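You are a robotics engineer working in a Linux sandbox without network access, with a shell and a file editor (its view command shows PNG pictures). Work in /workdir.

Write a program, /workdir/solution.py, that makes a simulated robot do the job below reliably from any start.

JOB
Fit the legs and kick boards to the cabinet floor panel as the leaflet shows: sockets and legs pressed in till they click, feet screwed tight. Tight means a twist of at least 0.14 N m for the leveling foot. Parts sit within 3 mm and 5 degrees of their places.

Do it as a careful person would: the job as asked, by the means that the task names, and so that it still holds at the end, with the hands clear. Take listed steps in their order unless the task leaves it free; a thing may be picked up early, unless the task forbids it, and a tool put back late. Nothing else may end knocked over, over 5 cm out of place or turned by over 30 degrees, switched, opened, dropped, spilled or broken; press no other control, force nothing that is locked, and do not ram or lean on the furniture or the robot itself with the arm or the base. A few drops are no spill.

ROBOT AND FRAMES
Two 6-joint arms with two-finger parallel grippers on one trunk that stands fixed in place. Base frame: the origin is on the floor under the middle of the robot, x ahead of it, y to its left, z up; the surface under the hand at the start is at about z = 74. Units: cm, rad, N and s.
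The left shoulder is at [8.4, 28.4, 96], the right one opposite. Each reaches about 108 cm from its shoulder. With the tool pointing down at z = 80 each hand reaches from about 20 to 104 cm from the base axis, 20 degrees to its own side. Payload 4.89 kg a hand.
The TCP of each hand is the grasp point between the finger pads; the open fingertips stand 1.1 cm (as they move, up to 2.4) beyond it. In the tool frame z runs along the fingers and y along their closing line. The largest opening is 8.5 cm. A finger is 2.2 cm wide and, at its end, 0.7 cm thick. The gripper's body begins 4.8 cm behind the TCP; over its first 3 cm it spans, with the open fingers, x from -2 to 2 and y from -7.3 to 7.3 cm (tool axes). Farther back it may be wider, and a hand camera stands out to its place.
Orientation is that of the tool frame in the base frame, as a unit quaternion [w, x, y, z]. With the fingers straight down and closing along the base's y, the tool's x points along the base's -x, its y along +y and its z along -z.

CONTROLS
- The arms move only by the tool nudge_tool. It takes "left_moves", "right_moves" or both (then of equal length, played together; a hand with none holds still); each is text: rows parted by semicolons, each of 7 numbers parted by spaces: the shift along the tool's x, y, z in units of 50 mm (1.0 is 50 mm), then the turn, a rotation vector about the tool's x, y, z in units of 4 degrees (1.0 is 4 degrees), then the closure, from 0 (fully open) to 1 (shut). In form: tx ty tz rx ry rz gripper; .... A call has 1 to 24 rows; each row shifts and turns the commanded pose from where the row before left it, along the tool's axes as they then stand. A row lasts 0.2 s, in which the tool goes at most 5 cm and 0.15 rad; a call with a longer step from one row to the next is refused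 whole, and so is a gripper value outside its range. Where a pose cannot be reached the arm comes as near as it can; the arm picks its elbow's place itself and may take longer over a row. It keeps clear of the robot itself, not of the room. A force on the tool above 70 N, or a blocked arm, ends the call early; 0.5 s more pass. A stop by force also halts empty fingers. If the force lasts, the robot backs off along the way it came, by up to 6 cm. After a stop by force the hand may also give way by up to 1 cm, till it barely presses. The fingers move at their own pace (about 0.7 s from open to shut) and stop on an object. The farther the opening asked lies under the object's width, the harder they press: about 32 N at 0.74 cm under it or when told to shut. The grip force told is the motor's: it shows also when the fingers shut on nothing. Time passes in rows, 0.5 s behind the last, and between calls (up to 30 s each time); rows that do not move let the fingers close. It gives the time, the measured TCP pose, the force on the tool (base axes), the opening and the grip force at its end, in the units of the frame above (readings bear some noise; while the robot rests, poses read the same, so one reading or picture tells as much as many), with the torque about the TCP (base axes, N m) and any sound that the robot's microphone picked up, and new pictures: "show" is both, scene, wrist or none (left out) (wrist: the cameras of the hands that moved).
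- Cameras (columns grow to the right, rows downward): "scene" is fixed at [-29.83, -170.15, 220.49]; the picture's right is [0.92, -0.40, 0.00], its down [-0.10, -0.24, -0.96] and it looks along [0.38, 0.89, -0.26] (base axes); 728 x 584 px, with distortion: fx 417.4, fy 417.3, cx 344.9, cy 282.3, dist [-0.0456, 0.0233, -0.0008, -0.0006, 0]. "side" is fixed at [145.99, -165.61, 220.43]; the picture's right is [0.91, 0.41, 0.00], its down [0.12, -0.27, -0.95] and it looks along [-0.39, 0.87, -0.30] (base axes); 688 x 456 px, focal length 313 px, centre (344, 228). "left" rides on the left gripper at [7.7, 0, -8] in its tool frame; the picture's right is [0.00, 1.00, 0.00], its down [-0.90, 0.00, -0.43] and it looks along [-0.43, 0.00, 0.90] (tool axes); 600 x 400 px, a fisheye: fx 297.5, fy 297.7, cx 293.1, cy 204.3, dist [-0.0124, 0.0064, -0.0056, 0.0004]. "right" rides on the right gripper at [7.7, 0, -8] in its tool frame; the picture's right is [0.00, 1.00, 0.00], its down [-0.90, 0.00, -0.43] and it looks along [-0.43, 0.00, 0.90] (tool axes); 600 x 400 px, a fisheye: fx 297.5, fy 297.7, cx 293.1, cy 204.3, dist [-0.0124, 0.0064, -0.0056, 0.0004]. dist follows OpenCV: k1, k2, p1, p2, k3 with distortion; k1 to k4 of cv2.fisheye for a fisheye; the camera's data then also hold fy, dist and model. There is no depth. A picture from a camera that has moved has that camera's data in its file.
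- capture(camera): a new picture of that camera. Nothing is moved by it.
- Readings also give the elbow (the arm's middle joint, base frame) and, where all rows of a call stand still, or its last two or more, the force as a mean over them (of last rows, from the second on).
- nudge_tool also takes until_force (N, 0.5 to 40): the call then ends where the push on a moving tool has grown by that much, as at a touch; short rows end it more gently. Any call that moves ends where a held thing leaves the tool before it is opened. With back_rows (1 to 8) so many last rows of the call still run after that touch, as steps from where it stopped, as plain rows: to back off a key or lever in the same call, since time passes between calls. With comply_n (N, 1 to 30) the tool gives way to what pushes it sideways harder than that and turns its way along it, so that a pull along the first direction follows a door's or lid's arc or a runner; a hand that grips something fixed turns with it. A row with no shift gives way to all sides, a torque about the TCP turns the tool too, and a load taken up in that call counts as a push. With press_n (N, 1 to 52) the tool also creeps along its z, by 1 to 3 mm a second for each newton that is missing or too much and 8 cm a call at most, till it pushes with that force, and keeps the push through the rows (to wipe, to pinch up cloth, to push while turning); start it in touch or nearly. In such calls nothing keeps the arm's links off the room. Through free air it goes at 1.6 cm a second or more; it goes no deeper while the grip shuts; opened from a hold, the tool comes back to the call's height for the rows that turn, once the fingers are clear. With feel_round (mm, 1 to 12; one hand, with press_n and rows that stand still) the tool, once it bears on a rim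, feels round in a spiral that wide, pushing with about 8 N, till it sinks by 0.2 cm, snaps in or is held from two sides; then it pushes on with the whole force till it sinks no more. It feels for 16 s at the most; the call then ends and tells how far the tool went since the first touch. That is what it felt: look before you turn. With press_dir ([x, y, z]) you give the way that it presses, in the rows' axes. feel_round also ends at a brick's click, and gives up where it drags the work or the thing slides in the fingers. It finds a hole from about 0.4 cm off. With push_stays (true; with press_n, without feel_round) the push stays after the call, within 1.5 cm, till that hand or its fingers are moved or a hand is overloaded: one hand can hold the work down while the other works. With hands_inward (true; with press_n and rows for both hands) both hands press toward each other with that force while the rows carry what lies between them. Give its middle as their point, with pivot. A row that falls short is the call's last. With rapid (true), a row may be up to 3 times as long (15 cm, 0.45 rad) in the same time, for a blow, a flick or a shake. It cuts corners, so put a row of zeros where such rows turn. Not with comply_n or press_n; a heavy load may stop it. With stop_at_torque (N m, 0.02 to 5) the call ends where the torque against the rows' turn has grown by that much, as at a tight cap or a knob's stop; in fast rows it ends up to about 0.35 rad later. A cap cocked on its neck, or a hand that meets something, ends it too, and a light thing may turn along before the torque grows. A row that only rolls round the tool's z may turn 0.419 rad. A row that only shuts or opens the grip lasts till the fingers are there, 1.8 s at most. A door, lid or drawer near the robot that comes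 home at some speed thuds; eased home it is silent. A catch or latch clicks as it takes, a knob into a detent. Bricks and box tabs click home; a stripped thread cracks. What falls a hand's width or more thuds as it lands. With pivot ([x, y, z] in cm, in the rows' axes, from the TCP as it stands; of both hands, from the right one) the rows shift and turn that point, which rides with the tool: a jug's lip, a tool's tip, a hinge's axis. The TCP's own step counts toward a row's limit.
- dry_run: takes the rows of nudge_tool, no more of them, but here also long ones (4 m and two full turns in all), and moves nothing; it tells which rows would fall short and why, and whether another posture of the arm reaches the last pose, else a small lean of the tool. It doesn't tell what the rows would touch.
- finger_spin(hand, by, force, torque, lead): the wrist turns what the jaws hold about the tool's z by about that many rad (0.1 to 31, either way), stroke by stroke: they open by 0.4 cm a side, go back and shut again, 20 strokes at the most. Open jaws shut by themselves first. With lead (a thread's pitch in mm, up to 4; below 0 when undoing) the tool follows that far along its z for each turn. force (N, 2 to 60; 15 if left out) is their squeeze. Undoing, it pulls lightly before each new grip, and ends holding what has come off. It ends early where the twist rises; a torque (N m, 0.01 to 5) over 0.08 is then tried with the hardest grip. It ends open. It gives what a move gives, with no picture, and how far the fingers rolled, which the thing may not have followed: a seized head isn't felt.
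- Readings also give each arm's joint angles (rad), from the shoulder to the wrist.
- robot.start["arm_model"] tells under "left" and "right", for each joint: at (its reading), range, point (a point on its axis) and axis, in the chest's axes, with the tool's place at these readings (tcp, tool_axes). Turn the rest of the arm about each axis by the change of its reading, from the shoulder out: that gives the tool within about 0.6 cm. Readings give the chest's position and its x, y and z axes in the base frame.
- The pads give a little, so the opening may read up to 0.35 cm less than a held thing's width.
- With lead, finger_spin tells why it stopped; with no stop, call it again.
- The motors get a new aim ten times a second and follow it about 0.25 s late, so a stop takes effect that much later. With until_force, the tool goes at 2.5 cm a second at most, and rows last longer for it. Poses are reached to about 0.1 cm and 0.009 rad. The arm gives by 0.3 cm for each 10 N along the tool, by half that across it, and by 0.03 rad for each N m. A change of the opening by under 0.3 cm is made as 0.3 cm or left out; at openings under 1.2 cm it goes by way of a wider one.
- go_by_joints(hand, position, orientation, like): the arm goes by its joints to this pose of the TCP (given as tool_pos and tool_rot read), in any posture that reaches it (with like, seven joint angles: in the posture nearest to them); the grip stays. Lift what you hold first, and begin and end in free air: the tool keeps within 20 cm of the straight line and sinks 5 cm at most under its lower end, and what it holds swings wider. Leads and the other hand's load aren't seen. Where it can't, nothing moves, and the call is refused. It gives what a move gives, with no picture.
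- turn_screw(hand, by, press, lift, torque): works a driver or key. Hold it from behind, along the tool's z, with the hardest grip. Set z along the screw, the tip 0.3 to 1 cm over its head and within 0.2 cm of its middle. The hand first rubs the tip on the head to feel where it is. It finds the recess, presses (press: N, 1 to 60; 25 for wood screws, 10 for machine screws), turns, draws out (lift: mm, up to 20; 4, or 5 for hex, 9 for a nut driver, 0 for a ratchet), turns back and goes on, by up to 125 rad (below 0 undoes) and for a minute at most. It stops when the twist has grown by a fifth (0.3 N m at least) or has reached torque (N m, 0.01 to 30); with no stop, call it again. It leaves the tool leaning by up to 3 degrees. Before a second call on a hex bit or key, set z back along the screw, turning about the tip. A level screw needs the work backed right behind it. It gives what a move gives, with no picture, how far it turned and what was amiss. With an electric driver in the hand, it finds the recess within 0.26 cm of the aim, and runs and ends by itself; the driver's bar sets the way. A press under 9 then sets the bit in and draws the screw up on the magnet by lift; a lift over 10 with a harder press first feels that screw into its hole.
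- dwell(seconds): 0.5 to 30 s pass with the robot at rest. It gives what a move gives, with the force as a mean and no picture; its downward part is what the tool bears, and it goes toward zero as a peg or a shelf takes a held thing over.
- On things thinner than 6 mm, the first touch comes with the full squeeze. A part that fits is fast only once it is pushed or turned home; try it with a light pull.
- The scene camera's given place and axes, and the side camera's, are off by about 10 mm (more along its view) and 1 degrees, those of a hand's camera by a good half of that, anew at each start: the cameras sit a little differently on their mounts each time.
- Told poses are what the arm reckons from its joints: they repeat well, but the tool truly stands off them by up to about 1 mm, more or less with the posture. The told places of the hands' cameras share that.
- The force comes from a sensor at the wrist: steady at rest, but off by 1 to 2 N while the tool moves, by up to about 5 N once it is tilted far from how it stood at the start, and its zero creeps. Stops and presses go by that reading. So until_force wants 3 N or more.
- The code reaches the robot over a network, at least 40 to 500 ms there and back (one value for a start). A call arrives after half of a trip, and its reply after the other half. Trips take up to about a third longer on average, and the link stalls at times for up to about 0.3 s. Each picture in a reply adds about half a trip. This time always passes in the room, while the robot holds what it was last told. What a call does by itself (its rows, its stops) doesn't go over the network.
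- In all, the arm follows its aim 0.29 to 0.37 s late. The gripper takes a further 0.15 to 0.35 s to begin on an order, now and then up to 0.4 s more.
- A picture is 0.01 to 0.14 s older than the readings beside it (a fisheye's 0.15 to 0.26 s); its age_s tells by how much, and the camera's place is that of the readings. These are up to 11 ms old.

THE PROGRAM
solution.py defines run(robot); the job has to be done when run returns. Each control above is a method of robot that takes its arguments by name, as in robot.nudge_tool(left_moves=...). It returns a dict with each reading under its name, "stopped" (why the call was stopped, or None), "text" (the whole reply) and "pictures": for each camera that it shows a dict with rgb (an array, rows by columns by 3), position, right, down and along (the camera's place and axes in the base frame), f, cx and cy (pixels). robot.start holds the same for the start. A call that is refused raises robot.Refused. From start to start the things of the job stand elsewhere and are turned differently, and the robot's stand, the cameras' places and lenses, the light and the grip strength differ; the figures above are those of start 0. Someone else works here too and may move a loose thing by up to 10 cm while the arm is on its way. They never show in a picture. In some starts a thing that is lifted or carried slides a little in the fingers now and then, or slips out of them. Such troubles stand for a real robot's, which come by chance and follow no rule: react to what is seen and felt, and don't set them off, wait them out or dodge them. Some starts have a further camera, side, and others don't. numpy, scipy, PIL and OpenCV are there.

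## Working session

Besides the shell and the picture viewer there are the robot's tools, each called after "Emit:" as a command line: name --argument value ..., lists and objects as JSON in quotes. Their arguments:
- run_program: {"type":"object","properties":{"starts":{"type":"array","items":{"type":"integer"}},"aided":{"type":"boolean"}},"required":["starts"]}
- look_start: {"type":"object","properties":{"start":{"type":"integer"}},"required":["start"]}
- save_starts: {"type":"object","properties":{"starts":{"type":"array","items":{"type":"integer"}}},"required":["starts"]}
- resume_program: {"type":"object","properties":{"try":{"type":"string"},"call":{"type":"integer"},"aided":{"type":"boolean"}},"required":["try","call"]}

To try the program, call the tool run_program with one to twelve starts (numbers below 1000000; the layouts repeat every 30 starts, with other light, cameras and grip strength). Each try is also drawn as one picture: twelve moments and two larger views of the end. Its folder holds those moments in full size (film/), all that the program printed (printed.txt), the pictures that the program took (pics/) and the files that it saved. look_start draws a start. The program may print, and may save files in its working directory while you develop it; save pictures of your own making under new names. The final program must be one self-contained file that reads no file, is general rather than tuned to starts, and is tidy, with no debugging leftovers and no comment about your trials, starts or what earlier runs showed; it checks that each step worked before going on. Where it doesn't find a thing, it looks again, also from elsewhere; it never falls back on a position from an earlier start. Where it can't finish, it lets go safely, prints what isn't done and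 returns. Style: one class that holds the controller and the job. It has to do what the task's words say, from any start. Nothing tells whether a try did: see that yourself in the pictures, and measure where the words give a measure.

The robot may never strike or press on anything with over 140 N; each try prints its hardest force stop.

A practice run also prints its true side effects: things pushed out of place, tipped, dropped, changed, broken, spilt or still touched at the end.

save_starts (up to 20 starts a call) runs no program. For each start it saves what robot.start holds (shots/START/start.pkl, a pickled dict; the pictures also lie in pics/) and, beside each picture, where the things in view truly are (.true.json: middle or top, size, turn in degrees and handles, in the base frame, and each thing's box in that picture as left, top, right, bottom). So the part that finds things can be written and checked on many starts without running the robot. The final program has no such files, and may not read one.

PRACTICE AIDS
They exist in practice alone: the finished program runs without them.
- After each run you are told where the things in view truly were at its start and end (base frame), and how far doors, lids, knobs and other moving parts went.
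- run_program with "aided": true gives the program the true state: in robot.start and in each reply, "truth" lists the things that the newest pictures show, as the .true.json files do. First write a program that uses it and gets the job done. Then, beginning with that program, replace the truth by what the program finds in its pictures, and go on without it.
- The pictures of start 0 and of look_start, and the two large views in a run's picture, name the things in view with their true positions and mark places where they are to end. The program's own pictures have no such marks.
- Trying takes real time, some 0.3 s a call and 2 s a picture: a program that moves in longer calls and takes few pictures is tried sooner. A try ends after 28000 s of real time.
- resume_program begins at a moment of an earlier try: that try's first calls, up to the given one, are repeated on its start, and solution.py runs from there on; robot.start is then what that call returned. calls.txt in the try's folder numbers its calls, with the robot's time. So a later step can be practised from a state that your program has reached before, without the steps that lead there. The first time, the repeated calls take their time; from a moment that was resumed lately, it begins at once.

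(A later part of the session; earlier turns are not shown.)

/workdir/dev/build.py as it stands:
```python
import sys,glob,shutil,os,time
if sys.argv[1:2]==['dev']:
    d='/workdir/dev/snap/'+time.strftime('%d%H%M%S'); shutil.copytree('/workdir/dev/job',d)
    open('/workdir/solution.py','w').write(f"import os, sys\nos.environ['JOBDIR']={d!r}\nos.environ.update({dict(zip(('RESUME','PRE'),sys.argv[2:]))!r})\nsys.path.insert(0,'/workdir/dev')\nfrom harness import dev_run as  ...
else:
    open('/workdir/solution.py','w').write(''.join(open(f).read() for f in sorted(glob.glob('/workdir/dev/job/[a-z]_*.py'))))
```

Emit:
run_program --starts '[123,132,120,121]'

```text
start 123: the program ran to its end; ended at 1449 s after 596 calls; force stops 0; side effects: none; picture: runs/026_start123/film.png
truly, at the start (base frame, cm): cabinet floor panel middle [83.3, -7.9, 74.9], turned -93.0 degrees; front kick board middle [82.0, -39.4, 79.3], turned 0.0 degrees; side kick board middle [82.3, -48.2, 79.3], turned 0.0 degrees; corner connector middle [102.6, -28.7, 75.5], turned -88.0 degrees; leg socket middle [65.9, 16.5, 76.1], turned 173.0 degrees; cabinet leg middle [64.3, -33.4, 76.1], turned -118.0 degrees; leveling foot middle [82.3, 22.7, 76.5], turned -92.0 degrees; leg socket middle [82.0, 14.2, 77.1], turned -92.0 degrees; cabinet leg middle [76.4, -30.3, 79.4], turned -90.0 degrees; leveling foot middle [92.3, 22.4, 76.5], turned -92.0 degrees; leg socket middle [92.0, 13.9, 77.1], turned -92.0 degrees; cabinet leg middle [71.4, -29.0, 76.8], turned 22.0 degrees; leveling foot middle [72.5, 31.5, 76.5], turned -92.0 degrees; leg socket middle [72.3, 23.0, 77.1], turned -92.0 degrees; cabinet leg middle [88.8, -30.3, 79.4], turned -90.0 degrees; leveling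 foot middle [82.5, 31.2, 76.5], turned -92.0 degrees
truly, at the end (base frame, cm): cabinet floor panel middle [83.5, -7.9, 74.9], turned -93.0 degrees; front kick board middle [74.0, -6.0, 79.9], turned -93.0 degrees; side kick board middle [84.3, -18.6, 79.9], turned -3.0 degrees; corner connector middle [71.2, -19.8, 79.9], turned -94.0 degrees; leg socket middle [74.5, -16.9, 76.5], turned 142.0 degrees; cabinet leg middle [75.6, 2.1, 80.5], turned -131.0 degrees; leveling foot middle [74.5, -16.9, 84.8], turned -122.0 degrees; leg socket middle [92.6, 1.1, 76.5], turned -94.0 degrees; cabinet leg middle [92.6, 1.1, 80.5], turned -75.0 degrees; leveling foot middle [92.6, 1.1, 84.8], turned -106.0 degrees; leg socket middle [75.6, 2.1, 76.5], turned -109.0 degrees; cabinet leg middle [74.5, -16.9, 80.5], turned -77.0 degrees; leveling foot middle [91.5, -17.9, 84.8], turned -107.0 degrees; leg socket middle [91.5, -17.9, 76.5], turned -125.0 degrees; cabinet leg middle [91.5, -17.9, 80.5], turned -75.0 degrees; leveling foot middle [75.6, 2.1, 84.8], turned -114.0 degrees

start 132: the program ran to its end; ended at 2218 s after 810 calls; force stops 0; side effects: none; picture: runs/026_start132/film.png
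truly, at the start (base frame, cm): cabinet floor panel middle [78.7, -8.8, 74.9], turned -90.0 degrees; front kick board middle [77.0, -39.4, 79.3], turned 0.0 degrees; side kick board middle [77.3, -48.2, 79.3], turned 0.0 degrees; corner connector middle [96.6, -31.0, 76.3], turned -106.0 degrees; leg socket middle [65.7, 12.7, 77.1], turned -85.0 degrees; cabinet leg middle [62.4, -27.5, 76.8], turned 141.0 degrees; leveling foot middle [74.9, 22.1, 76.5], turned -85.0 degrees; leg socket middle [75.6, 13.6, 77.1], turned -85.0 degrees; cabinet leg middle [69.5, -26.8, 76.8], turned 106.0 degrees; leveling foot middle [84.8, 23.0, 76.5], turned -85.0 degrees; leg socket middle [85.6, 14.5, 77.1], turned -85.0 degrees; cabinet leg middle [77.6, -30.3, 79.4], turned -90.0 degrees; leveling foot middle [64.1, 29.7, 76.5], turned -85.0 degrees; leg socket middle [64.9, 21.2, 77.1], turned -85.0 degrees; cabinet leg middle [85.5, -27.8, 76.8], turned -108.0 degrees; leveling foot middle [74.1, 30.6, 76.5], turned -85.0 degrees
truly, at the end (base frame, cm): cabinet floor panel middle [78.9, -9.1, 74.9], turned -92.0 degrees; front kick board middle [69.3, -7.5, 79.9], turned -92.0 degrees; side kick board middle [79.9, -19.9, 79.9], turned -2.0 degrees; corner connector middle [66.8, -21.6, 79.9], turned 180.0 degrees; leg socket middle [70.0, -18.3, 76.5], turned -119.0 degrees; cabinet leg middle [87.0, -19.0, 80.5], turned 159.0 degrees; leveling foot middle [87.7, 0.0, 84.8], turned -106.0 degrees; leg socket middle [87.0, -19.0, 76.5], turned -106.0 degrees; cabinet leg middle [70.0, -18.3, 80.5], turned 9.0 degrees; leveling foot middle [70.8, 0.7, 84.8], turned -97.0 degrees; leg socket middle [70.8, 0.7, 76.5], turned -98.0 degrees; cabinet leg middle [87.7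, 0.0, 80.5], turned -72.0 degrees; leveling foot middle [87.0, -19.0, 84.8], turned -125.0 degrees; leg socket middle [87.7, 0.0, 76.5], turned -108.0 degrees; cabinet leg middle [70.8, 0.7, 80.5], turned -175.0 degrees; leveling foot middle [70.0, -18.3, 84.8], turned -125.0 degrees
Trouble: the leg is not in the fingers.

start 120: the program ran to its end; ended at 1337 s after 528 calls; force stops 0; side effects: none; picture: runs/026_start120/film.png
truly, at the start (base frame, cm): cabinet floor panel middle [81.2, -9.9, 74.9], turned -92.0 degrees; front kick board middle [76.4, -40.7, 79.3], turned -2.0 degrees; side kick board middle [76.4, -49.5, 79.3], turned -2.0 degrees; corner connector middle [89.6, -31.8, 79.3], turned 87.0 degrees; leg socket middle [64.9, 14.7, 77.1], turned -91.0 degrees; cabinet leg middle [63.4, -33.8, 76.8], turned -147.0 degrees; leveling foot middle [75.0, 23.1, 76.5], turned -91.0 degrees; leg socket middle [74.9, 14.6, 77.1], turned -91.0 degrees; cabinet leg middle [70.4, -29.8, 76.8], turned -167.0 degrees; leveling foot middle [85.0, 23.0, 76.5], turned -91.0 degrees; leg socket middle [84.9, 14.5, 77.1], turned -91.0 degrees; cabinet leg middle [77.2, -31.7, 79.4], turned -92.0 degrees; leveling foot middle [65.1, 31.7, 76.5], turned -91.0 degrees; leg socket middle [65.0, 23.2, 77.1], turned -91.0 degrees; cabinet leg middle [83.4, -31.9, 79.4], turned -92.0 degrees; leveling foot middle [75.1, 31.6, 76.5], turned -91.0 degrees
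truly, at the end (base frame, cm): cabinet floor panel middle [80.6, -10.0, 74.9], turned -92.0 degrees; front kick board middle [71.0, -8.3, 79.9], turned -92.0 degrees; side kick board middle [81.5, -20.7, 79.9], turned -2.0 degrees; corner connector middle [68.4, -22.2, 79.9], turned -92.0 degrees; leg socket middle [71.7, -19.2, 76.5], turned -117.0 degrees; cabinet leg middle [71.7, -19.2, 80.5], turned 46.0 degrees; leveling foot middle [89.4, -0.8, 84.8], turned -106.0 degrees; leg socket middle [89.4, -0.8, 76.5], turned -101.0 degrees; cabinet leg middle [72.4, -0.2, 80.5], turned -156.0 degrees; leveling foot middle [71.7, -19.2, 84.8], turned -123.0 degrees; leg socket middle [72.4, -0.2, 76.5], turned -101.0 degrees; cabinet leg middle [89.4, -0.8, 80.5], turned -74.0 degrees; leveling foot middle [88.7, -19.8, 84.8], turned -134.0 degrees; leg socket middle [88.7, -19.8, 76.5], turned -117.0 degrees; cabinet leg middle [88.7, -19.8, 80.5], turned -81.0 degrees; leveling foot middle [72.4, -0.2, 84.8], turned -121.0 degrees

start 121: the program ran to its end; ended at 1484 s after 549 calls; force stops 0; side effects: none; picture: runs/026_start121/film.png
truly, at the start (base frame, cm): cabinet floor panel middle [78.7, -8.8, 74.9], turned -90.0 degrees; front kick board middle [77.0, -39.4, 79.3], turned 0.0 degrees; side kick board middle [77.3, -48.2, 79.3], turned 0.0 degrees; corner connector middle [89.8, -32.7, 79.3], turned 156.0 degrees; leg socket middle [60.8, 11.8, 76.0], turned -124.0 degrees; cabinet leg middle [61.0, -24.3, 75.6], turned -122.0 degrees; leveling foot middle [77.2, 21.7, 76.5], turned -90.0 degrees; leg socket middle [77.2, 13.2, 77.1], turned -90.0 degrees; cabinet leg middle [71.4, -30.3, 79.4], turned -90.0 degrees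; leveling foot middle [87.2, 21.7, 76.5], turned -90.0 degrees; leg socket middle [87.2, 13.2, 77.1], turned -90.0 degrees; cabinet leg middle [77.6, -30.3, 79.4], turned -90.0 degrees; leveling foot middle [58.6, 31.8, 76.4], turned -95.0 degrees; leg socket middle [67.2, 21.7, 77.1], turned -90.0 degrees; cabinet leg middle [83.8, -30.3, 79.4], turned -90.0 degrees; leveling foot middle [77.2, 30.2, 76.5], turned -90.0 degrees
truly, at the end (base frame, cm): cabinet floor panel middle [79.0, -9.0, 74.9], turned -88.0 degrees; front kick board middle [69.4, -7.9, 79.9], turned -88.0 degrees; side kick board middle [80.7, -19.6, 79.9], turned 1.0 degrees; corner connector middle [67.8, -21.9, 79.9], turned -88.0 degrees; leg socket middle [70.8, -18.7, 76.5], turned -160.0 degrees; cabinet leg middle [70.8, -18.7, 80.5], turned -118.0 degrees; leveling foot middle [87.8, -18.3, 84.8], turned -114.0 degrees; leg socket middle [87.8, -18.3, 76.5], turned -111.0 degrees; cabinet leg middle [87.2, 0.7, 80.5], turned -63.0 degrees; leveling foot middle [70.8, -18.7, 84.8], turned -124.0 degrees; leg socket middle [70.3, 0.3, 76.5], turned -104.0 degrees; cabinet leg middle [87.8, -18.3, 80.5], turned -77.0 degrees; leveling foot middle [70.3, 0.3, 84.8], turned -123.0 degrees; leg socket middle [87.2, 0.7, 76.5], turned -101.0 degrees; cabinet leg middle [70.3, 0.3, 80.5], turned -69.0 degrees; leveling foot middle [87.2, 0.7, 84.8], turned -111.0 degrees
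```

```bash
cd /workdir; cp solution.py dev/keep/solution_026.py; python3 dev/build.py dev
```

```text
(no output)
```

Emit:
run_program --starts '[122,124,126,127,128,130,135,136,137,139,140,142]' --aided true

```text
start 122: the program ran to its end; ended at 1620 s after 665 calls; force stops 1, the hardest at 70 N; side effects: none; picture: runs/027_start122/film.png
truly, at the start (base frame, cm): cabinet floor panel middle [79.2, -9.0, 74.9], turned -94.0 degrees; front kick board middle [75.4, -39.4, 79.3], turned -4.0 degrees; side kick board middle [75.1, -48.2, 79.3], turned -4.0 degrees; corner connector middle [97.7, -30.4, 75.5], turned 93.0 degrees; leg socket middle [67.2, 13.2, 77.1], turned -90.0 degrees; cabinet leg middle [66.3, -28.6, 76.8], turned -47.0 degrees; leveling foot middle [77.2, 21.7, 76.5], turned -90.0 degrees; leg socket middle [77.2, 13.2, 77.1], turned -90.0 degrees; cabinet leg middle [61.1, -24.2, 75.6], turned -100.0 degrees; leveling foot middle [87.2, 21.7, 76.5], turned -90.0 degrees; leg socket middle [87.2, 13.2, 77.1], turned -90.0 degrees; cabinet leg middle [71.7, -30.3, 76.8], turned -73.0 degrees; leveling foot middle [67.2, 30.2, 76.5], turned -90.0 degrees; leg socket middle [60.7, 22.7, 76.0], turned -46.0 degrees; cabinet leg middle [86.1, -31.9, 76.8], turned -165.0 degrees; leveling foot middle [77.2, 30.2, 76.5], turned -90.0 degrees
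truly, at the end (base frame, cm): cabinet floor panel middle [78.5, -7.9, 74.9], turned -93.0 degrees; front kick board middle [68.9, -6.1, 79.9], turned -93.0 degrees; side kick board middle [79.3, -18.7, 79.9], turned -3.0 degrees; corner connector middle [66.2, -20.1, 79.9], turned -91.0 degrees; leg socket middle [86.5, -17.8, 76.5], turned -116.0 degrees; cabinet leg middle [70.5, 2.0, 80.5], turned 164.0 degrees; leveling foot middle [87.5, 1.1, 84.8], turned -109.0 degrees; leg socket middle [87.5, 1.1, 76.5], turned -94.0 degrees; cabinet leg middle [69.5, -16.9, 80.5], turned -170.0 degrees; leveling foot middle [69.5, -16.9, 84.8], turned -125.0 degrees; leg socket middle [70.5, 2.0, 76.5], turned -97.0 degrees; cabinet leg middle [86.5, -17.8, 80.5], turned -174.0 degrees; leveling foot middle [86.5, -17.8, 84.8], turned -117.0 degrees; leg socket middle [69.5, -16.9, 76.5], turned -77.0 degrees; cabinet leg middle [87.5, 1.1, 80.5], turned -88.0 degrees; leveling foot middle [70.5, 2.0, 84.8], turned -111.0 degrees
Trouble: the foot is not in the fingers.

start 124: the program ran to its end; ended at 1681 s after 617 calls; force stops 0; side effects: none; picture: runs/027_start124/film.png
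truly, at the start (base frame, cm): cabinet floor panel middle [78.7, -8.8, 74.9], turned -90.0 degrees; front kick board middle [77.0, -39.4, 79.3], turned 0.0 degrees; side kick board middle [77.3, -48.2, 79.3], turned 0.0 degrees; corner connector middle [90.3, -30.0, 79.3], turned -90.0 degrees; leg socket middle [67.2, 13.2, 77.1], turned -90.0 degrees; cabinet leg middle [62.8, -32.8, 76.8], turned -153.0 degrees; leveling foot middle [77.2, 21.7, 76.5], turned -90.0 degrees; leg socket middle [77.2, 13.2, 77.1], turned -90.0 degrees; cabinet leg middle [60.7, -24.2, 75.6], turned -110.0 degrees; leveling foot middle [87.2, 21.7, 76.5], turned -90.0 degrees; leg socket middle [87.2, 13.2, 77.1], turned -90.0 degrees; cabinet leg middle [73.9, -29.0, 76.8], turned 78.0 degrees; leveling foot middle [67.2, 30.2, 76.5], turned -90.0 degrees; leg socket middle [59.0, 21.9, 75.9], turned 4.0 degrees; cabinet leg middle [83.8, -30.3, 79.4], turned -90.0 degrees; leveling foot middle [77.2, 30.2, 76.5], turned -90.0 degrees
truly, at the end (base frame, cm): cabinet floor panel middle [79.6, -8.7, 74.9], turned -90.0 degrees; front kick board middle [70.0, -7.4, 79.9], turned -90.0 degrees; side kick board middle [81.0, -19.4, 79.9], turned 0.0 degrees; corner connector middle [68.0, -21.3, 79.9], turned -90.0 degrees; leg socket middle [88.1, -18.2, 76.5], turned -115.0 degrees; cabinet leg middle [71.1, 0.8, 80.5], turned -124.0 degrees; leveling foot middle [71.1, -18.2, 84.8], turned -123.0 degrees; leg socket middle [88.1, 0.8, 76.5], turned -106.0 degrees; cabinet leg middle [88.1, -18.2, 80.5], turned 150.0 degrees; leveling foot middle [71.1, 0.8, 84.8], turned -114.0 degrees; leg socket middle [71.1, 0.8, 76.5], turned -103.0 degrees; cabinet leg middle [71.1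, -18.2, 80.5], turned 144.0 degrees; leveling foot middle [88.1, -18.2, 84.8], turned -127.0 degrees; leg socket middle [71.1, -18.2, 76.5], turned -32.0 degrees; cabinet leg middle [88.1, 0.8, 80.5], turned -70.0 degrees; leveling foot middle [88.1, 0.8, 84.8], turned -113.0 degrees

start 126: the program ran to its end; ended at 1806 s after 705 calls; force stops 0; side effects: none; picture: runs/027_start126/film.png
truly, at the start (base frame, cm): cabinet floor panel middle [78.0, -3.6, 74.9], turned -90.0 degrees; front kick board middle [77.0, -34.4, 79.3], turned 0.0 degrees; side kick board middle [77.3, -43.2, 79.3], turned 0.0 degrees; corner connector middle [95.7, -29.8, 75.5], turned 162.0 degrees; leg socket middle [67.8, 18.0, 77.1], turned -85.0 degrees; cabinet leg middle [59.1, -27.9, 76.1], turned -141.0 degrees; leveling foot middle [77.0, 27.3, 76.5], turned -85.0 degrees; leg socket middle [77.7, 18.8, 77.1], turned -85.0 degrees; cabinet leg middle [82.5, -25.9, 76.8], turned -16.0 degrees; leveling foot middle [86.9, 28.2, 76.5], turned -85.0 degrees; leg socket middle [87.7, 19.7, 77.1], turned -85.0 degrees; cabinet leg middle [77.6, -25.3, 79.4], turned -90.0 degrees; leveling foot middle [66.3, 34.9, 76.5], turned -85.0 degrees; leg socket middle [60.6, 27.2, 76.0], turned 124.0 degrees; cabinet leg middle [65.4, -22.3, 76.8], turned -78.0 degrees; leveling foot middle [76.2, 35.8, 76.5], turned -85.0 degrees
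truly, at the end (base frame, cm): cabinet floor panel middle [78.2, -3.7, 74.9], turned -90.0 degrees; front kick board middle [68.4, -2.4, 79.9], turned -90.0 degrees; side kick board middle [79.6, -14.5, 79.9], turned 0.0 degrees; corner connector middle [66.5, -16.5, 79.9], turned 180.0 degrees; leg socket middle [86.7, -13.2, 76.5], turned -88.0 degrees; cabinet leg middle [69.6, 5.7, 80.5], turned -140.0 degrees; leveling foot middle [69.6, 5.7, 84.8], turned -105.0 degrees; leg socket middle [86.6, 5.8, 76.5], turned -98.0 degrees; cabinet leg middle [69.7, -13.3, 80.5], turned 173.0 degrees; leveling foot middle [86.6, 5.8, 84.8], turned -94.0 degrees; leg socket middle [69.7, -13.3, 76.5], turned -105.0 degrees; cabinet leg middle [86.6, 5.8, 80.5], turned -72.0 degrees; leveling foot middle [86.7, -13.2, 84.8], turned -111.0 degrees; leg socket middle [69.6, 5.7, 76.5], turned 110.0 degrees; cabinet leg middle [86.7, -13.2, 80.5], turned -153.0 degrees; leveling foot middle [69.7, -13.3, 84.8], turned -128.0 degrees
Trouble: the connector is not in the fingers.

start 127: the program ran to its end; ended at 1471 s after 571 calls; force stops 0; side effects: none; picture: runs/027_start127/film.png
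truly, at the start (base frame, cm): cabinet floor panel middle [79.7, -8.4, 74.9], turned -89.0 degrees; front kick board middle [75.6, -41.0, 79.3], turned -5.0 degrees; side kick board middle [85.4, -55.3, 79.3], turned 162.0 degrees; corner connector middle [89.6, -33.0, 79.3], turned -95.0 degrees; leg socket middle [64.4, 12.7, 77.1], turned -90.0 degrees; cabinet leg middle [59.0, -26.1, 75.6], turned 180.0 degrees; leveling foot middle [74.5, 21.1, 76.5], turned -90.0 degrees; leg socket middle [74.4, 12.6, 77.1], turned -90.0 degrees; cabinet leg middle [67.7, -33.7, 76.8], turned -121.0 degrees; leveling foot middle [84.5, 21.0, 76.5], turned -90.0 degrees; leg socket middle [84.4, 12.5, 77.1], turned -90.0 degrees; cabinet leg middle [71.6, -28.6, 76.8], turned -130.0 degrees; leveling foot middle [64.6, 29.7, 76.5], turned -90.0 degrees; leg socket middle [64.5, 21.2, 77.1], turned -90.0 degrees; cabinet leg middle [78.3, -33.7, 76.8], turned -17.0 degrees; leveling foot middle [74.6, 29.6, 76.5], turned -90.0 degrees
truly, at the end (base frame, cm): cabinet floor panel middle [80.0, -8.7, 74.9], turned -90.0 degrees; front kick board middle [70.3, -7.2, 79.9], turned -90.0 degrees; side kick board middle [81.3, -19.4, 79.9], turned 0.0 degrees; corner connector middle [68.2, -21.3, 79.9], turned -90.0 degrees; leg socket middle [88.6, 0.8, 76.5], turned -103.0 degrees; cabinet leg middle [88.6, 0.8, 80.5], turned -139.0 degrees; leveling foot middle [88.4, -18.2, 84.8], turned -121.0 degrees; cabinet leg middle [71.4, -18.1, 80.5], turned 158.0 degrees; leveling foot middle [88.6, 0.8, 84.8], turned -100.0 degrees; leg socket middle [71.6, 0.9, 76.5], turned -97.0 degrees; cabinet leg middle [88.4, -18.2, 80.5], turned -131.0 degrees; leveling foot middle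 [71.6, 0.9, 84.8], turned -117.0 degrees; leg socket middle [88.4, -18.2, 76.5], turned -129.0 degrees; cabinet leg middle [71.6, 0.9, 80.5], turned -94.0 degrees; leveling foot middle [71.4, -18.1, 84.8], turned -120.0 degrees; kick board rack middle [75.7, -41.5, 75.8], turned -95.0 degrees

start 128: the program ran to its end; ended at 1630 s after 581 calls; force stops 0; side effects: none; picture: runs/027_start128/film.png
truly, at the start (base frame, cm): cabinet floor panel middle [80.1, -12.8, 74.9], turned -87.0 degrees; front kick board middle [77.0, -44.4, 79.3], turned 0.0 degrees; side kick board middle [85.3, -56.4, 78.1], turned -1.0 degrees; corner connector middle [99.1, -36.0, 75.5], turned 95.0 degrees; leg socket middle [64.4, 9.8, 77.1], turned -93.0 degrees; cabinet leg middle [58.6, -25.5, 75.6], turned -83.0 degrees; leveling foot middle [74.8, 17.7, 76.5], turned -93.0 degrees; leg socket middle [74.4, 9.2, 77.1], turned -93.0 degrees; cabinet leg middle [69.4, -34.9, 76.8], turned -128.0 degrees; leveling foot middle [84.8, 17.2, 76.5], turned -93.0 degrees; leg socket middle [84.3, 8.7, 77.1], turned -93.0 degrees; cabinet leg middle [77.6, -35.3, 79.4], turned -90.0 degrees; leveling foot middle [65.3, 26.7, 76.5], turned -93.0 degrees; leg socket middle [64.8, 18.3, 77.1], turned -93.0 degrees; cabinet leg middle [86.1, -36.7, 76.8], turned 120.0 degrees; leveling foot middle [75.2, 26.2, 76.5], turned -93.0 degrees
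truly, at the end (base frame, cm): cabinet floor panel middle [79.5, -12.7, 74.9], turned -87.0 degrees; front kick board middle [69.8, -12.0, 79.9], turned -87.0 degrees; side kick board middle [81.5, -23.3, 79.9], turned 3.0 degrees; corner connector middle [68.6, -26.0, 79.9], turned -177.0 degrees; leg socket middle [71.5, -22.7, 76.5], turned -117.0 degrees; cabinet leg middle [70.5, -3.7, 80.5], turned -88.0 degrees; leveling foot middle [88.5, -21.8, 84.8], turned -120.0 degrees; leg socket middle [88.5, -21.8, 76.5], turned -120.0 degrees; cabinet leg middle [88.5, -21.8, 80.5], turned -101.0 degrees; leveling foot middle [70.5, -3.7, 84.8], turned -108.0 degrees; leg socket middle [70.5, -3.7, 76.5], turned -99.0 degrees; cabinet leg middle [87.5, -2.8, 80.5], turned -71.0 degrees; leveling foot middle [87.5, -2.8, 84.8], turned -104.0 degrees; leg socket middle [87.5, -2.8, 76.5], turned -112.0 degrees; cabinet leg middle [71.5, -22.7, 80.5], turned -179.0 degrees; leveling foot middle [71.5, -22.7, 84.8], turned -119.0 degrees

start 130: the program ran to its end; ended at 1622 s after 569 calls; force stops 0; side effects: none; picture: runs/027_start130/film.png
truly, at the start (base frame, cm): cabinet floor panel middle [80.7, -8.3, 74.9], turned -92.0 degrees; front kick board middle [76.6, -42.0, 79.3], turned -4.0 degrees; side kick board middle [76.3, -50.8, 79.3], turned -4.0 degrees; corner connector middle [99.6, -41.1, 75.3], turned -87.0 degrees; leg socket middle [64.0, 13.7, 77.1], turned -91.0 degrees; cabinet leg middle [65.4, -32.1, 79.4], turned -94.0 degrees; leveling foot middle [74.1, 22.1, 76.5], turned -91.0 degrees; leg socket middle [74.0, 13.6, 77.1], turned -91.0 degrees; cabinet leg middle [70.9, -33.8, 76.8], turned -90.0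 degrees; leveling foot middle [84.1, 22.0, 76.5], turned -91.0 degrees; leg socket middle [84.0, 13.5, 77.1], turned -91.0 degrees; cabinet leg middle [76.2, -31.2, 76.8], turned 78.0 degrees; leveling foot middle [64.2, 30.7, 76.5], turned -91.0 degrees; leg socket middle [64.1, 22.2, 77.1], turned -91.0 degrees; cabinet leg middle [87.6, -33.3, 76.8], turned -126.0 degrees; leveling foot middle [74.2, 30.6, 76.5], turned -91.0 degrees
truly, at the end (base frame, cm): cabinet floor panel middle [81.0, -8.6, 74.9], turned -95.0 degrees; front kick board middle [71.4, -6.4, 79.9], turned -94.0 degrees; side kick board middle [81.5, -19.3, 79.9], turned -5.0 degrees; corner connector middle [68.3, -20.3, 79.9], turned 176.0 degrees; leg socket middle [88.7, -18.7, 76.5], turned -112.0 degrees; cabinet leg middle [90.2, 0.2, 80.5], turned -58.0 degrees; leveling foot middle [88.7, -18.7, 84.8], turned -128.0 degrees; leg socket middle [71.7, -17.3, 76.5], turned -113.0 degrees; cabinet leg middle [73.3, 1.6, 80.5], turned -108.0 degrees; leveling foot middle [71.7, -17.3, 84.8], turned -113.0 degrees; leg socket middle [73.3, 1.6, 76.5], turned -103.0 degrees; cabinet leg middle [71.7, -17.3, 80.5], turned 135.0 degrees; leveling foot middle [90.2, 0.2, 84.8], turned -124.0 degrees; leg socket middle [90.2, 0.2, 76.5], turned -112.0 degrees; cabinet leg middle [88.7, -18.7, 80.5], turned -91.0 degrees; leveling foot middle [73.3, 1.6, 84.8], turned -108.0 degrees
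Trouble: the side board is not in the fingers.

start 135: the program ran to its end; ended at 1356 s after 563 calls; force stops 0; side effects: none; picture: runs/027_start135/film.png
truly, at the start (base frame, cm): cabinet floor panel middle [88.7, -13.8, 74.9], turned -90.0 degrees; front kick board middle [85.8, -46.3, 79.3], turned -6.0 degrees; side kick board middle [85.2, -55.1, 79.3], turned -6.0 degrees; corner connector middle [99.4, -36.4, 79.3], turned 165.0 degrees; leg socket middle [75.0, 7.3, 77.1], turned -89.0 degrees; cabinet leg middle [76.2, -37.7, 76.8], turned 74.0 degrees; leveling foot middle [84.9, 16.0, 76.5], turned -89.0 degrees; leg socket middle [85.0, 7.5, 77.1], turned -89.0 degrees; cabinet leg middle [81.2, -36.7, 79.4], turned -96.0 degrees; leveling foot middle [94.9, 16.2, 76.5], turned -89.0 degrees; leg socket middle [95.0, 7.7, 77.1], turned -89.0 degrees; cabinet leg middle [86.4, -35.6, 76.8], turned 108.0 degrees; leveling foot middle [74.7, 24.3, 76.5], turned -89.0 degrees; leg socket middle [74.9, 15.8, 77.1], turned -89.0 degrees; cabinet leg middle [93.5, -38.0, 79.4], turned -96.0 degrees; leveling foot middle [84.7, 24.5, 76.5], turned -89.0 degrees
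truly, at the end (base frame, cm): cabinet floor panel middle [88.4, -13.9, 74.9], turned -93.0 degrees; front kick board middle [78.7, -12.1, 79.9], turned -93.0 degrees; side kick board middle [89.2, -24.7, 79.9], turned -3.0 degrees; corner connector middle [76.1, -26.1, 79.9], turned -92.0 degrees; leg socket middle [97.3, -4.9, 76.5], turned -105.0 degrees; cabinet leg middle [79.4, -23.0, 80.5], turned 106.0 degrees; leveling foot middle [97.3, -4.9, 84.8], turned -102.0 degrees; leg socket middle [79.4, -23.0, 76.5], turned -107.0 degrees; cabinet leg middle [96.4, -23.8, 80.5], turned -91.0 degrees; leveling foot middle [80.4, -4.0, 84.8], turned -104.0 degrees; leg socket middle [80.4, -4.0, 76.5], turned -101.0 degrees; cabinet leg middle [80.4, -4.0, 80.5], turned 173.0 degrees; leveling foot middle [96.4, -23.8, 84.8], turned -121.0 degrees; leg socket middle [96.4, -23.8, 76.5], turned -123.0 degrees; cabinet leg middle [97.3, -4.9, 80.5], turned -72.0 degrees; leveling foot middle [79.4, -23.0, 84.8], turned -124.0 degrees

start 136: the program ran to its end; ended at 1397 s after 541 calls; force stops 0; side effects: none; picture: runs/027_start136/film.png
truly, at the start (base frame, cm): cabinet floor panel middle [78.7, -8.8, 74.9], turned -90.0 degrees; front kick board middle [76.0, -39.9, 79.3], turned 4.0 degrees; side kick board middle [77.0, -48.6, 79.3], turned 4.0 degrees; corner connector middle [88.5, -29.5, 79.3], turned -86.0 degrees; leg socket middle [64.7, 13.9, 77.1], turned -92.0 degrees; cabinet leg middle [61.3, -31.1, 76.8], turned 174.0 degrees; leveling foot middle [75.0, 22.0, 76.5], turned -92.0 degrees; leg socket middle [74.7, 13.6, 77.1], turned -92.0 degrees; cabinet leg middle [69.7, -31.3, 79.4], turned -86.0 degrees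; leveling foot middle [85.0, 21.7, 76.5], turned -92.0 degrees; leg socket middle [84.7, 13.2, 77.1], turned -92.0 degrees; cabinet leg middle [75.0, -28.4, 76.8], turned 164.0 degrees; leveling foot middle [65.4, 30.9, 76.5], turned -92.0 degrees; leg socket middle [65.0, 22.4, 77.1], turned -92.0 degrees; cabinet leg middle [82.0, -30.3, 79.4], turned -86.0 degrees; leveling foot middle [75.3, 30.5, 76.5], turned -92.0 degrees
truly, at the end (base frame, cm): cabinet floor panel middle [79.4, -8.4, 74.9], turned -92.0 degrees; front kick board middle [69.8, -6.7, 79.9], turned -92.0 degrees; side kick board middle [80.4, -19.2, 79.9], turned -2.0 degrees; corner connector middle [67.3, -20.7, 79.9], turned -92.0 degrees; leg socket middle [87.6, -18.2, 76.5], turned -114.0 degrees; cabinet leg middle [70.6, -17.6, 80.5], turned 46.0 degrees; leveling foot middle [88.3, 0.8, 84.8], turned -108.0 degrees; leg socket middle [70.6, -17.6, 76.5], turned -112.0 degrees; cabinet leg middle [87.6, -18.2, 80.5], turned -79.0 degrees; leveling foot middle [71.3, 1.4, 84.8], turned -107.0 degrees; leg socket middle [71.3, 1.4, 76.5], turned -98.0 degrees; cabinet leg middle [71.3, 1.4, 80.5], turned -171.0 degrees; leveling foot middle [87.6, -18.2, 84.8], turned -126.0 degrees; leg socket middle [88.3, 0.8, 76.5], turned -107.0 degrees; cabinet leg middle [88.3, 0.8, 80.5], turned -63.0 degrees; leveling foot middle [70.6, -17.6, 84.8], turned -133.0 degrees

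start 137: the program ran to its end; ended at 1456 s after 484 calls; force stops 1, the hardest at 72 N; side effects: none; picture: runs/027_start137/film.png
truly, at the start (base frame, cm): cabinet floor panel middle [77.4, -8.9, 74.9], turned -90.0 degrees; front kick board middle [75.9, -39.5, 79.3], turned 0.0 degrees; side kick board middle [86.0, -51.6, 78.1], turned -1.0 degrees; corner connector middle [89.9, -28.5, 79.3], turned 92.0 degrees; leg socket middle [66.6, 14.4, 77.1], turned -93.0 degrees; cabinet leg middle [61.4, -28.7, 76.8], turned -140.0 degrees; leveling foot middle [77.0, 22.4, 76.5], turned -93.0 degrees; leg socket middle [76.5, 13.9, 77.1], turned -93.0 degrees; cabinet leg middle [70.2, -30.4, 79.4], turned -90.0 degrees; leveling foot middle [87.0, 21.9, 76.5], turned -93.0 degrees; leg socket middle [86.5, 13.4, 77.1], turned -93.0 degrees; cabinet leg middle [58.3, -21.6, 75.6], turned 118.0 degrees; leveling foot middle [67.4, 31.4, 76.5], turned -93.0 degrees; leg socket middle [60.7, 22.1, 76.1], turned -102.0 degrees; cabinet leg middle [82.6, -27.9, 76.8], turned 28.0 degrees; leveling foot middle [77.4, 30.9, 76.5], turned -93.0 degrees
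truly, at the end (base frame, cm): cabinet floor panel middle [77.5, -8.9, 74.9], turned -90.0 degrees; front kick board middle [67.8, -7.5, 79.9], turned -90.0 degrees; side kick board middle [88.3, -21.3, 76.7], turned -1.0 degrees; corner connector middle [89.1, -30.4, 79.3], turned 45.0 degrees; leg socket middle [86.0, -18.4, 76.5], turned -116.0 degrees; cabinet leg middle [68.9, 0.6, 80.5], turned -123.0 degrees; leveling foot middle [77.0, 22.4, 76.5], turned -93.0 degrees; leg socket middle [85.9, 0.6, 76.5], turned -109.0 degrees; cabinet leg middle [85.9, 0.6, 80.5], turned -72.0 degrees; leveling foot middle [87.0, 21.9, 76.5], turned -93.0 degrees; leg socket middle [68.9, 0.6, 76.5], turned -108.0 degrees; cabinet leg middle [86.0, -18.4, 80.5], turned 100.0 degrees; leveling foot middle [67.4, 31.4, 76.5], turned -93.0 degrees; leg socket middle [69.0, -18.4, 76.5], turned -147.0 degrees; cabinet leg middle [69.0, -18.4, 80.5], turned 65.0 degrees; leveling foot middle [77.4, 30.9, 76.5], turned -93.0 degrees
Trouble: the side board lies badly in the fingers.
Trouble: the side board is not in the fingers.
Trouble: no side board is found.
Trouble: no side board is found.
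Trouble: no side board is found.
Trouble: no side board is found.
Traceback (most recent call last):
  File "<string>", line 121, in dev_run
  File "g_job.py", line 843, in do_job
  File "<string>", line 105, in work
KeyboardInterrupt: too many troubles

start 139: the program ran to its end; ended at 1444 s after 605 calls; force stops 0; side effects: none; picture: runs/027_start139/film.png
truly, at the start (base frame, cm): cabinet floor panel middle [78.7, -8.8, 74.9], turned -90.0 degrees; front kick board middle [76.7, -40.2, 79.3], turned 2.0 degrees; side kick board middle [77.4, -49.0, 79.3], turned 2.0 degrees; corner connector middle [97.2, -32.7, 75.5], turned 91.0 degrees; leg socket middle [67.7, 13.0, 77.1], turned -87.0 degrees; cabinet leg middle [64.5, -29.5, 76.8], turned -135.0 degrees; leveling foot middle [77.2, 22.1, 76.5], turned -87.0 degrees; leg socket middle [77.7, 13.6, 77.1], turned -87.0 degrees; cabinet leg middle [72.1, -32.1, 76.8], turned -38.0 degrees; leveling foot middle [87.2, 22.7, 76.5], turned -87.0 degrees; leg socket middle [87.7, 14.2, 77.1], turned -87.0 degrees; cabinet leg middle [76.9, -31.1, 79.4], turned -88.0 degrees; leveling foot middle [66.7, 30.0, 76.5], turned -87.0 degrees; leg socket middle [60.9, 22.5, 76.0], turned -10.0 degrees; cabinet leg middle [83.1, -30.9, 79.4], turned -88.0 degrees; leveling foot middle [76.7, 30.6, 76.5], turned -87.0 degrees
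truly, at the end (base frame, cm): cabinet floor panel middle [78.6, -8.7, 74.9], turned -87.0 degrees; front kick board middle [68.9, -7.8, 79.9], turned -87.0 degrees; side kick board middle [80.5, -19.4, 79.9], turned 2.0 degrees; corner connector middle [67.6, -21.9, 79.9], turned -178.0 degrees; leg socket middle [87.6, -17.8, 76.5], turned -117.0 degrees; cabinet leg middle [69.7, 0.4, 80.5], turned -167.0 degrees; leveling foot middle [70.6, -18.6, 84.8], turned -107.0 degrees; leg socket middle [86.7, 1.1, 76.5], turned -93.0 degrees; cabinet leg middle [70.6, -18.6, 80.5], turned 157.0 degrees; leveling foot middle [86.7, 1.1, 84.8], turned -97.0 degrees; leg socket middle [69.7, 0.4, 76.5], turned -91.0 degrees; cabinet leg middle [86.7, 1.1, 80.5], turned -70.0 degrees; leveling foot middle [87.6, -17.8, 84.8], turned -125.0 degrees; leg socket middle [70.6, -18.6, 76.5], turned -40.0 degrees; cabinet leg middle [87.6, -17.8, 80.5], turned -83.0 degrees; leveling foot middle [69.7, 0.4, 84.8], turned -105.0 degrees

start 140: the program ran to its end; ended at 1404 s after 528 calls; force stops 0; side effects: none; picture: runs/027_start140/film.png
truly, at the start (base frame, cm): cabinet floor panel middle [79.8, -8.2, 74.9], turned -90.0 degrees; front kick board middle [76.4, -39.8, 79.3], turned -5.0 degrees; side kick board middle [75.9, -48.6, 79.3], turned -5.0 degrees; corner connector middle [91.3, -33.9, 79.3], turned -80.0 degrees; leg socket middle [67.2, 13.2, 77.1], turned -90.0 degrees; cabinet leg middle [65.0, -27.6, 76.8], turned -164.0 degrees; leveling foot middle [77.2, 21.7, 76.5], turned -90.0 degrees; leg socket middle [77.2, 13.2, 77.1], turned -90.0 degrees; cabinet leg middle [72.3, -29.2, 76.8], turned -66.0 degrees; leveling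 foot middle [87.2, 21.7, 76.5], turned -90.0 degrees; leg socket middle [87.2, 13.2, 77.1], turned -90.0 degrees; cabinet leg middle [77.7, -30.8, 79.4], turned -95.0 degrees; leveling foot middle [67.2, 30.2, 76.5], turned -90.0 degrees; leg socket middle [61.0, 20.8, 76.1], turned -115.0 degrees; cabinet leg middle [83.0, -34.0, 76.8], turned -99.0 degrees; leveling foot middle [77.2, 30.2, 76.5], turned -90.0 degrees
truly, at the end (base frame, cm): cabinet floor panel middle [80.1, -7.7, 74.9], turned -90.0 degrees; front kick board middle [70.5, -6.4, 79.9], turned -90.0 degrees; side kick board middle [81.5, -18.3, 79.9], turned 1.0 degrees; corner connector middle [68.6, -20.5, 79.9], turned -89.0 degrees; leg socket middle [88.5, 1.9, 76.5], turned -106.0 degrees; cabinet leg middle [71.5, 1.8, 80.5], turned -152.0 degrees; leveling foot middle [71.5, 1.8, 84.8], turned -104.0 degrees; leg socket middle [88.7, -17.1, 76.5], turned -112.0 degrees; cabinet leg middle [71.7, -17.2, 80.5], turned -115.0 degrees; leveling foot middle [88.5, 1.9, 84.8], turned -94.0 degrees; leg socket middle [71.5, 1.8, 76.5], turned -94.0 degrees; cabinet leg middle [88.5, 1.9, 80.5], turned -81.0 degrees; leveling foot middle [88.7, -17.1, 84.8], turned -125.0 degrees; leg socket middle [71.7, -17.2, 76.5], turned -160.0 degrees; cabinet leg middle [88.7, -17.1, 80.5], turned -131.0 degrees; leveling foot middle [71.7, -17.2, 84.8], turned -126.0 degrees

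start 142: the program ran to its end; ended at 1355 s after 513 calls; force stops 0; side effects: none; picture: runs/027_start142/film.png
truly, at the start (base frame, cm): cabinet floor panel middle [79.6, -8.6, 74.9], turned -90.0 degrees; front kick board middle [75.5, -38.9, 79.3], turned 2.0 degrees; side kick board middle [76.1, -47.7, 79.3], turned 2.0 degrees; corner connector middle [97.5, -32.0, 75.5], turned -80.0 degrees; leg socket middle [67.7, 13.8, 77.1], turned -87.0 degrees; cabinet leg middle [63.3, -30.3, 79.4], turned -88.0 degrees; leveling foot middle [77.3, 22.8, 76.5], turned -87.0 degrees; leg socket middle [77.7, 14.3, 77.1], turned -87.0 degrees; cabinet leg middle [69.5, -30.1, 79.4], turned -88.0 degrees; leveling foot middle [59.5, 16.3, 75.7], turned 97.0 degrees; leg socket middle [87.7, 14.8, 77.1], turned -87.0 degrees; cabinet leg middle [75.7, -29.8, 79.4], turned -88.0 degrees; leveling foot middle [66.9, 30.8, 76.5], turned -87.0 degrees; leg socket middle [67.3, 22.3, 77.1], turned -87.0 degrees; cabinet leg middle [81.9, -29.6, 79.4], turned -88.0 degrees; leveling foot middle [76.8, 31.3, 76.5], turned -87.0 degrees
truly, at the end (base frame, cm): cabinet floor panel middle [80.0, -7.9, 74.9], turned -90.0 degrees; front kick board middle [70.2, -6.5, 79.9], turned -90.0 degrees; side kick board middle [81.3, -18.5, 79.9], turned 0.0 degrees; corner connector middle [68.2, -20.5, 79.9], turned 180.0 degrees; leg socket middle [88.4, -17.4, 76.5], turned -112.0 degrees; cabinet leg middle [88.5, 1.6, 80.5], turned -60.0 degrees; leveling foot middle [71.4, -17.4, 84.8], turned -112.0 degrees; leg socket middle [71.4, -17.4, 76.5], turned -101.0 degrees; cabinet leg middle [88.4, -17.4, 80.5], turned -80.0 degrees; leveling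 foot middle [71.5, 1.6, 84.8], turned 86.0 degrees; leg socket middle [71.5, 1.6, 76.5], turned -98.0 degrees; cabinet leg middle [71.5, 1.6, 80.5], turned -58.0 degrees; leveling foot middle [88.4, -17.4, 84.8], turned -118.0 degrees; leg socket middle [88.5, 1.6, 76.5], turned -108.0 degrees; cabinet leg middle [71.4, -17.4, 80.5], turned -72.0 degrees; leveling foot middle [88.5, 1.6, 84.8], turned -106.0 degrees
truly, parts that move: brown mailer front wall turns from 90 (shut) to 0 (open) degrees: 0 at the start, 0 to 0 on the way, 0 at the end
```

```bash
cd /workdir; grep -nE 'TROUBLE|plan |inspect|take|enter False|=====|part |pop|STOP|LOST|held d|missing|screwed|drag|found|survey|squared' runs/027_start137/log.txt | cut -c1-220 | tail -60; ls runs/027_start137 runs/027_start137/ov | head -120 | tr '\n' ' '
```

```text
134:[ 231  648.3    95]   LOST r p [ 75.94 -19.11  96.38] F [-0.8 -0.3  0.5] T [ 0.02 -0.09 -0.04] gap 0.0 in row 11 (right hand): the held thing left the tool; the comm
135:[ 231  648.3    95] TROUBLE the side board is not in the fingers
136:[ 231  648.3    95] ===== leg [8.5 9.5]
138:[ 233  652.2    96]   part leg True 0.72 [-0.1  -0.02  0.09] tilt 0.3 az 0.0
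139:[ 235  659.2    96]   row STOP err [0.57 0.27] r p [86.52  0.56 87.3 ] F [-1.6  0.   2.3] T [ 0.   -0.13  0.03] gap 1.56 in row 14 (right hand): force; 's line, as far along as the to
144:[ 241  677.0    96]   part leg True 0.72 [-0.1  -0.02  0.13] tilt 0.0 az -0.0
145:[ 241  677.0    96] ===== leg [ 8.5 -9.5]
147:[ 243  680.7    97]   part leg True 0.66 [-0.09  0.04  0.16] tilt 0.7 az -0.0
148:[ 245  687.6    97]   row STOP err [0.71 0.16] r p [ 86.12 -18.54  87.27] F [-0.8 -0.3  2.3] T [-0.01 -0.12  0.02] gap 1.61 in row 14 (right hand): force; 's line, as far along as the to
152:[ 249  696.4    97]   part leg True 0.63 [-0.08 -0.04  0.13] tilt 0.8 az 0.0
153:[ 249  696.4    97] ===== leg [-8.5  9.5]
155:[ 251  700.3    98]   part leg True 0.47 [-0.02  0.04  0.05] tilt 1.0 az 0.0
156:[ 253  707.2    98]   row STOP err [0.56 0.3 ] r p [69.04  0.51 87.13] F [-0.6 -0.5  2.3] T [ 0.03 -0.1   0.02] gap 1.56 in row 13 (right hand): force; 's line, as far along as the to
161:[ 259  726.0    98]   part leg True 0.42 [-0.07  0.01  0.14] tilt 0.6 az -0.0
162:[ 259  726.0    98] ===== leg [-8.5 -9.5]
164:[ 261  729.5    99]   part leg True 0.45 [-0.03  0.01  0.05] tilt 0.4 az 0.0
165:[ 263  736.7    99]   row STOP err [0.56 0.17] r p [ 68.98 -18.51  87.14] F [-0.6 -0.2  1.9] T [ 0.05 -0.06  0.02] gap 1.61 in row 13 (right hand): force; 's line, as far along as the to
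170:[ 269  754.2    99]   part leg True 0.54 [-0.03 -0.02  0.06] tilt 0.6 az -0.0
171:[ 269  754.2    99] ===== side board [  1.36 -13.3 ]
173:[ 285  792.8   117]    found side board [ 87.98 -24.46  78.05] tilt 31.7 az 83.5 0.51
174:[ 285  792.8   146]    found connector [ 89.93 -30.39  79.28] tilt 0.1 az 134.6 0.64
175:[ 285  792.8   146] survey right panel:0.49 rack:0.46 leaflet:0.81 tray:0.75
178:[ 285  792.8   146] missing {}
179:[ 289  834.0   148] inspect True side board [ 88.02 -24.34  78.  ] tilt 30.3 az 85.0 0.56 bore 0.00 moved [0.13 1.66] | truth d [-0.04 -0.28 -0.02] yaw -3.0 tilt 28
180:[ 289  834.0   149] drag side board
188:[ 299  866.4   152] inspect True side board [ 88.19 -24.56  78.16] tilt 37.7 az 86.5 0.46 bore 0.00 moved [2.81 7.68] | truth d [ 0.03 -0.69 -0.14] yaw -3.0 tilt 28
189:[ 299  866.4   152] drag side board
191:[ 301  878.6   153]   row STOP err [0.33 0.33] r p [ 88.16 -24.64  82.58] F [-0.5 -0.7  1.5] T [ 0.03 -0.06  0.02] gap 0.0 in row 24 (right hand): force; 's line, as far along as the to
199:[ 314  913.0   159] inspect True side board [ 88.08 -24.34  78.07] tilt 31.7 az 87.3 0.6 bore 0.00 moved [5.09 6.05] | truth d [-0.03 -0.41 -0.  ] yaw -3.0 tilt 28
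200:[ 314  913.0   159] drag side board
208:[ 325  949.9   162] inspect True side board [ 88.39 -24.31  78.01] tilt 32.2 az 87.5 0.5 bore 0.00 moved [4.66 0.55] | truth d [ 0.27 -0.4  -0.09] yaw -3.0 tilt 28
209:[ 325  949.9   162] drag side board
217:[ 336  987.7   165] inspect True side board [ 88.26 -24.3   78.25] tilt 33.2 az 89.0 0.51 bore 0.00 moved [5.11 1.93] | truth d [ 0.08 -0.51  0.11] yaw -2.0 tilt 28
218:[ 336  987.7   166] drag side board
230:[ 357 1055.7   175] inspect False side board [ 93.22 -25.    78.25] tilt 33.2 az 89.0 0.51 bore 0.00 moved [0. 0.] | truth d [ 5.04 -1.21  0.11] yaw -2.0 tilt 28
231:[ 357 1055.7   175] TROUBLE no side board is found
232:[ 357 1055.7   175] ===== side board [  1.36 -13.3 ]
234:[ 373 1096.7   192]    found side board [ 88.14 -24.41  78.15] tilt 36.0 az 88.1 0.51
235:[ 373 1096.7   192] survey right panel:0.49 rack:0.46 leaflet:0.81 tray:0.75
238:[ 373 1096.7   192] missing {}
239:[ 378 1123.5   195] inspect True side board [ 88.17 -24.38  78.15] tilt 34.2 az 88.1 0.52 bore 0.00 moved [0.04 1.8 ] | truth d [ 0.02 -0.62 -0.03] yaw -2.0 tilt 28
240:[ 378 1123.5   195] drag side board
252:[ 398 1189.0   205] inspect False side board [ 96.03 -24.61  78.15] tilt 34.2 az 88.1 0.52 bore 0.00 moved [0. 0.] | truth d [ 7.78 -1.05 -0.03] yaw -1.0 tilt 28
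253:[ 398 1189.0   205] TROUBLE no side board is found
254:[ 398 1189.0   205] ===== side board [  1.36 -13.3 ]
256:[ 414 1229.7   223]    found side board [105.14 -12.37  78.44] tilt 38.4 az 2.6 0.48
257:[ 414 1229.7   223] survey right panel:0.49 rack:0.46 leaflet:0.81 tray:0.75
260:[ 419 1257.0   225] inspect True side board [104.8  -14.68  78.59] tilt 41.9 az 2.2 0.49 bore 0.00 moved [2.34 3.55] | truth d [18.45  6.84  0.14] yaw -1.0 tilt 28
261:[ 419 1257.0   225] missing {}
262:[ 419 1257.0   225] drag side board
275:[ 442 1326.8   231] inspect False side board [96.09 -6.38 78.59] tilt 41.9 az 2.2 0.49 bore 0.00 moved [0. 0.] | truth d [ 9.74 15.14  0.14] yaw -1.0 tilt 28
276:[ 442 1326.8   231] TROUBLE no side board is found
277:[ 442 1326.8   231] ===== side board [  1.36 -13.3 ]
279:[ 458 1365.3   247]    found side board [ 88.25 -24.26  78.19] tilt 36.8 az 89.8 0.41
280:[ 458 1365.3   247] survey right panel:0.49 rack:0.46 leaflet:0.81 tray:0.75
283:[ 462 1388.2   249] inspect True side board [ 88.35 -24.16  78.08] tilt 35.4 az 89.0 0.51 bore 0.00 moved [0.18 1.97] | truth d [ 0.05 -0.62 -0.14] yaw -1.0 tilt 28
284:[ 462 1388.2   249] missing {}
285:[ 462 1388.2   250] drag side board
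297:[ 484 1455.5   257] inspect False side board [ 96.16 -26.37  78.08] tilt 35.4 az 89.0 0.51 bore 0.00 moved [0. 0.] | truth d [ 7.86 -2.93 -0.14] yaw -1.0 tilt 28
298:[ 484 1455.5   257] TROUBLE no side board is found
runs/027_start137: calls.pkl calls.txt film film.png held.pkl log.txt ov pics printed.txt solution.py st_0036_socket.pkl st_0056_socket.pkl st_0075_socket.pkl st_0094_socket.pkl st_0114_leg.pkl st_0132_leg.pkl st_0154_leg.pkl st_0177_leg.pkl st_0202_frontboard.pkl st_0219_sideboard.pkl st_0231_leg.pkl st_0241_leg.pkl st_0249_leg.pkl st_0259_leg.pkl st_0269_sideboard.pkl st_0357_sideboard.pkl st_0398_sideboard.pkl st_0442_sideboard.pkl  runs/027_start137/ov: 0042_take.jpg 0047_aim.jpg 0061_take.jpg 0066_aim.jpg 0080_take.jpg 0085_aim.jpg 0100_take.jpg 0105_aim.jpg 0119_take.jpg 0122_aim.jpg 0137_inspect.jpg 0142_take.jpg 0146_aim.jpg 0160_inspect.jpg 0165_take.jpg 0169_aim.jpg 0183_inspect.jpg 0188_take.jpg 0192_aim.jpg 0207_take.jpg 0211_aim.jpg 0224_take.jpg 0233_aim.jpg 0243_aim.jpg 0251_aim.jpg 0261_aim.jpg 0275_aim.jpg 0289_inspect.jpg 0299_inspect.jpg 0314_inspect.jpg 0325_inspect.jpg 0336_inspect.jpg 0357_inspect.jpg 0363_aim.jpg 0378_inspect.jpg 0398_inspect.jpg 0404_aim.jpg 0419_inspect.jpg 0442_inspect.jpg 0448_aim.jpg 0462_inspect.jpg 0484_inspect.jpg 
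```

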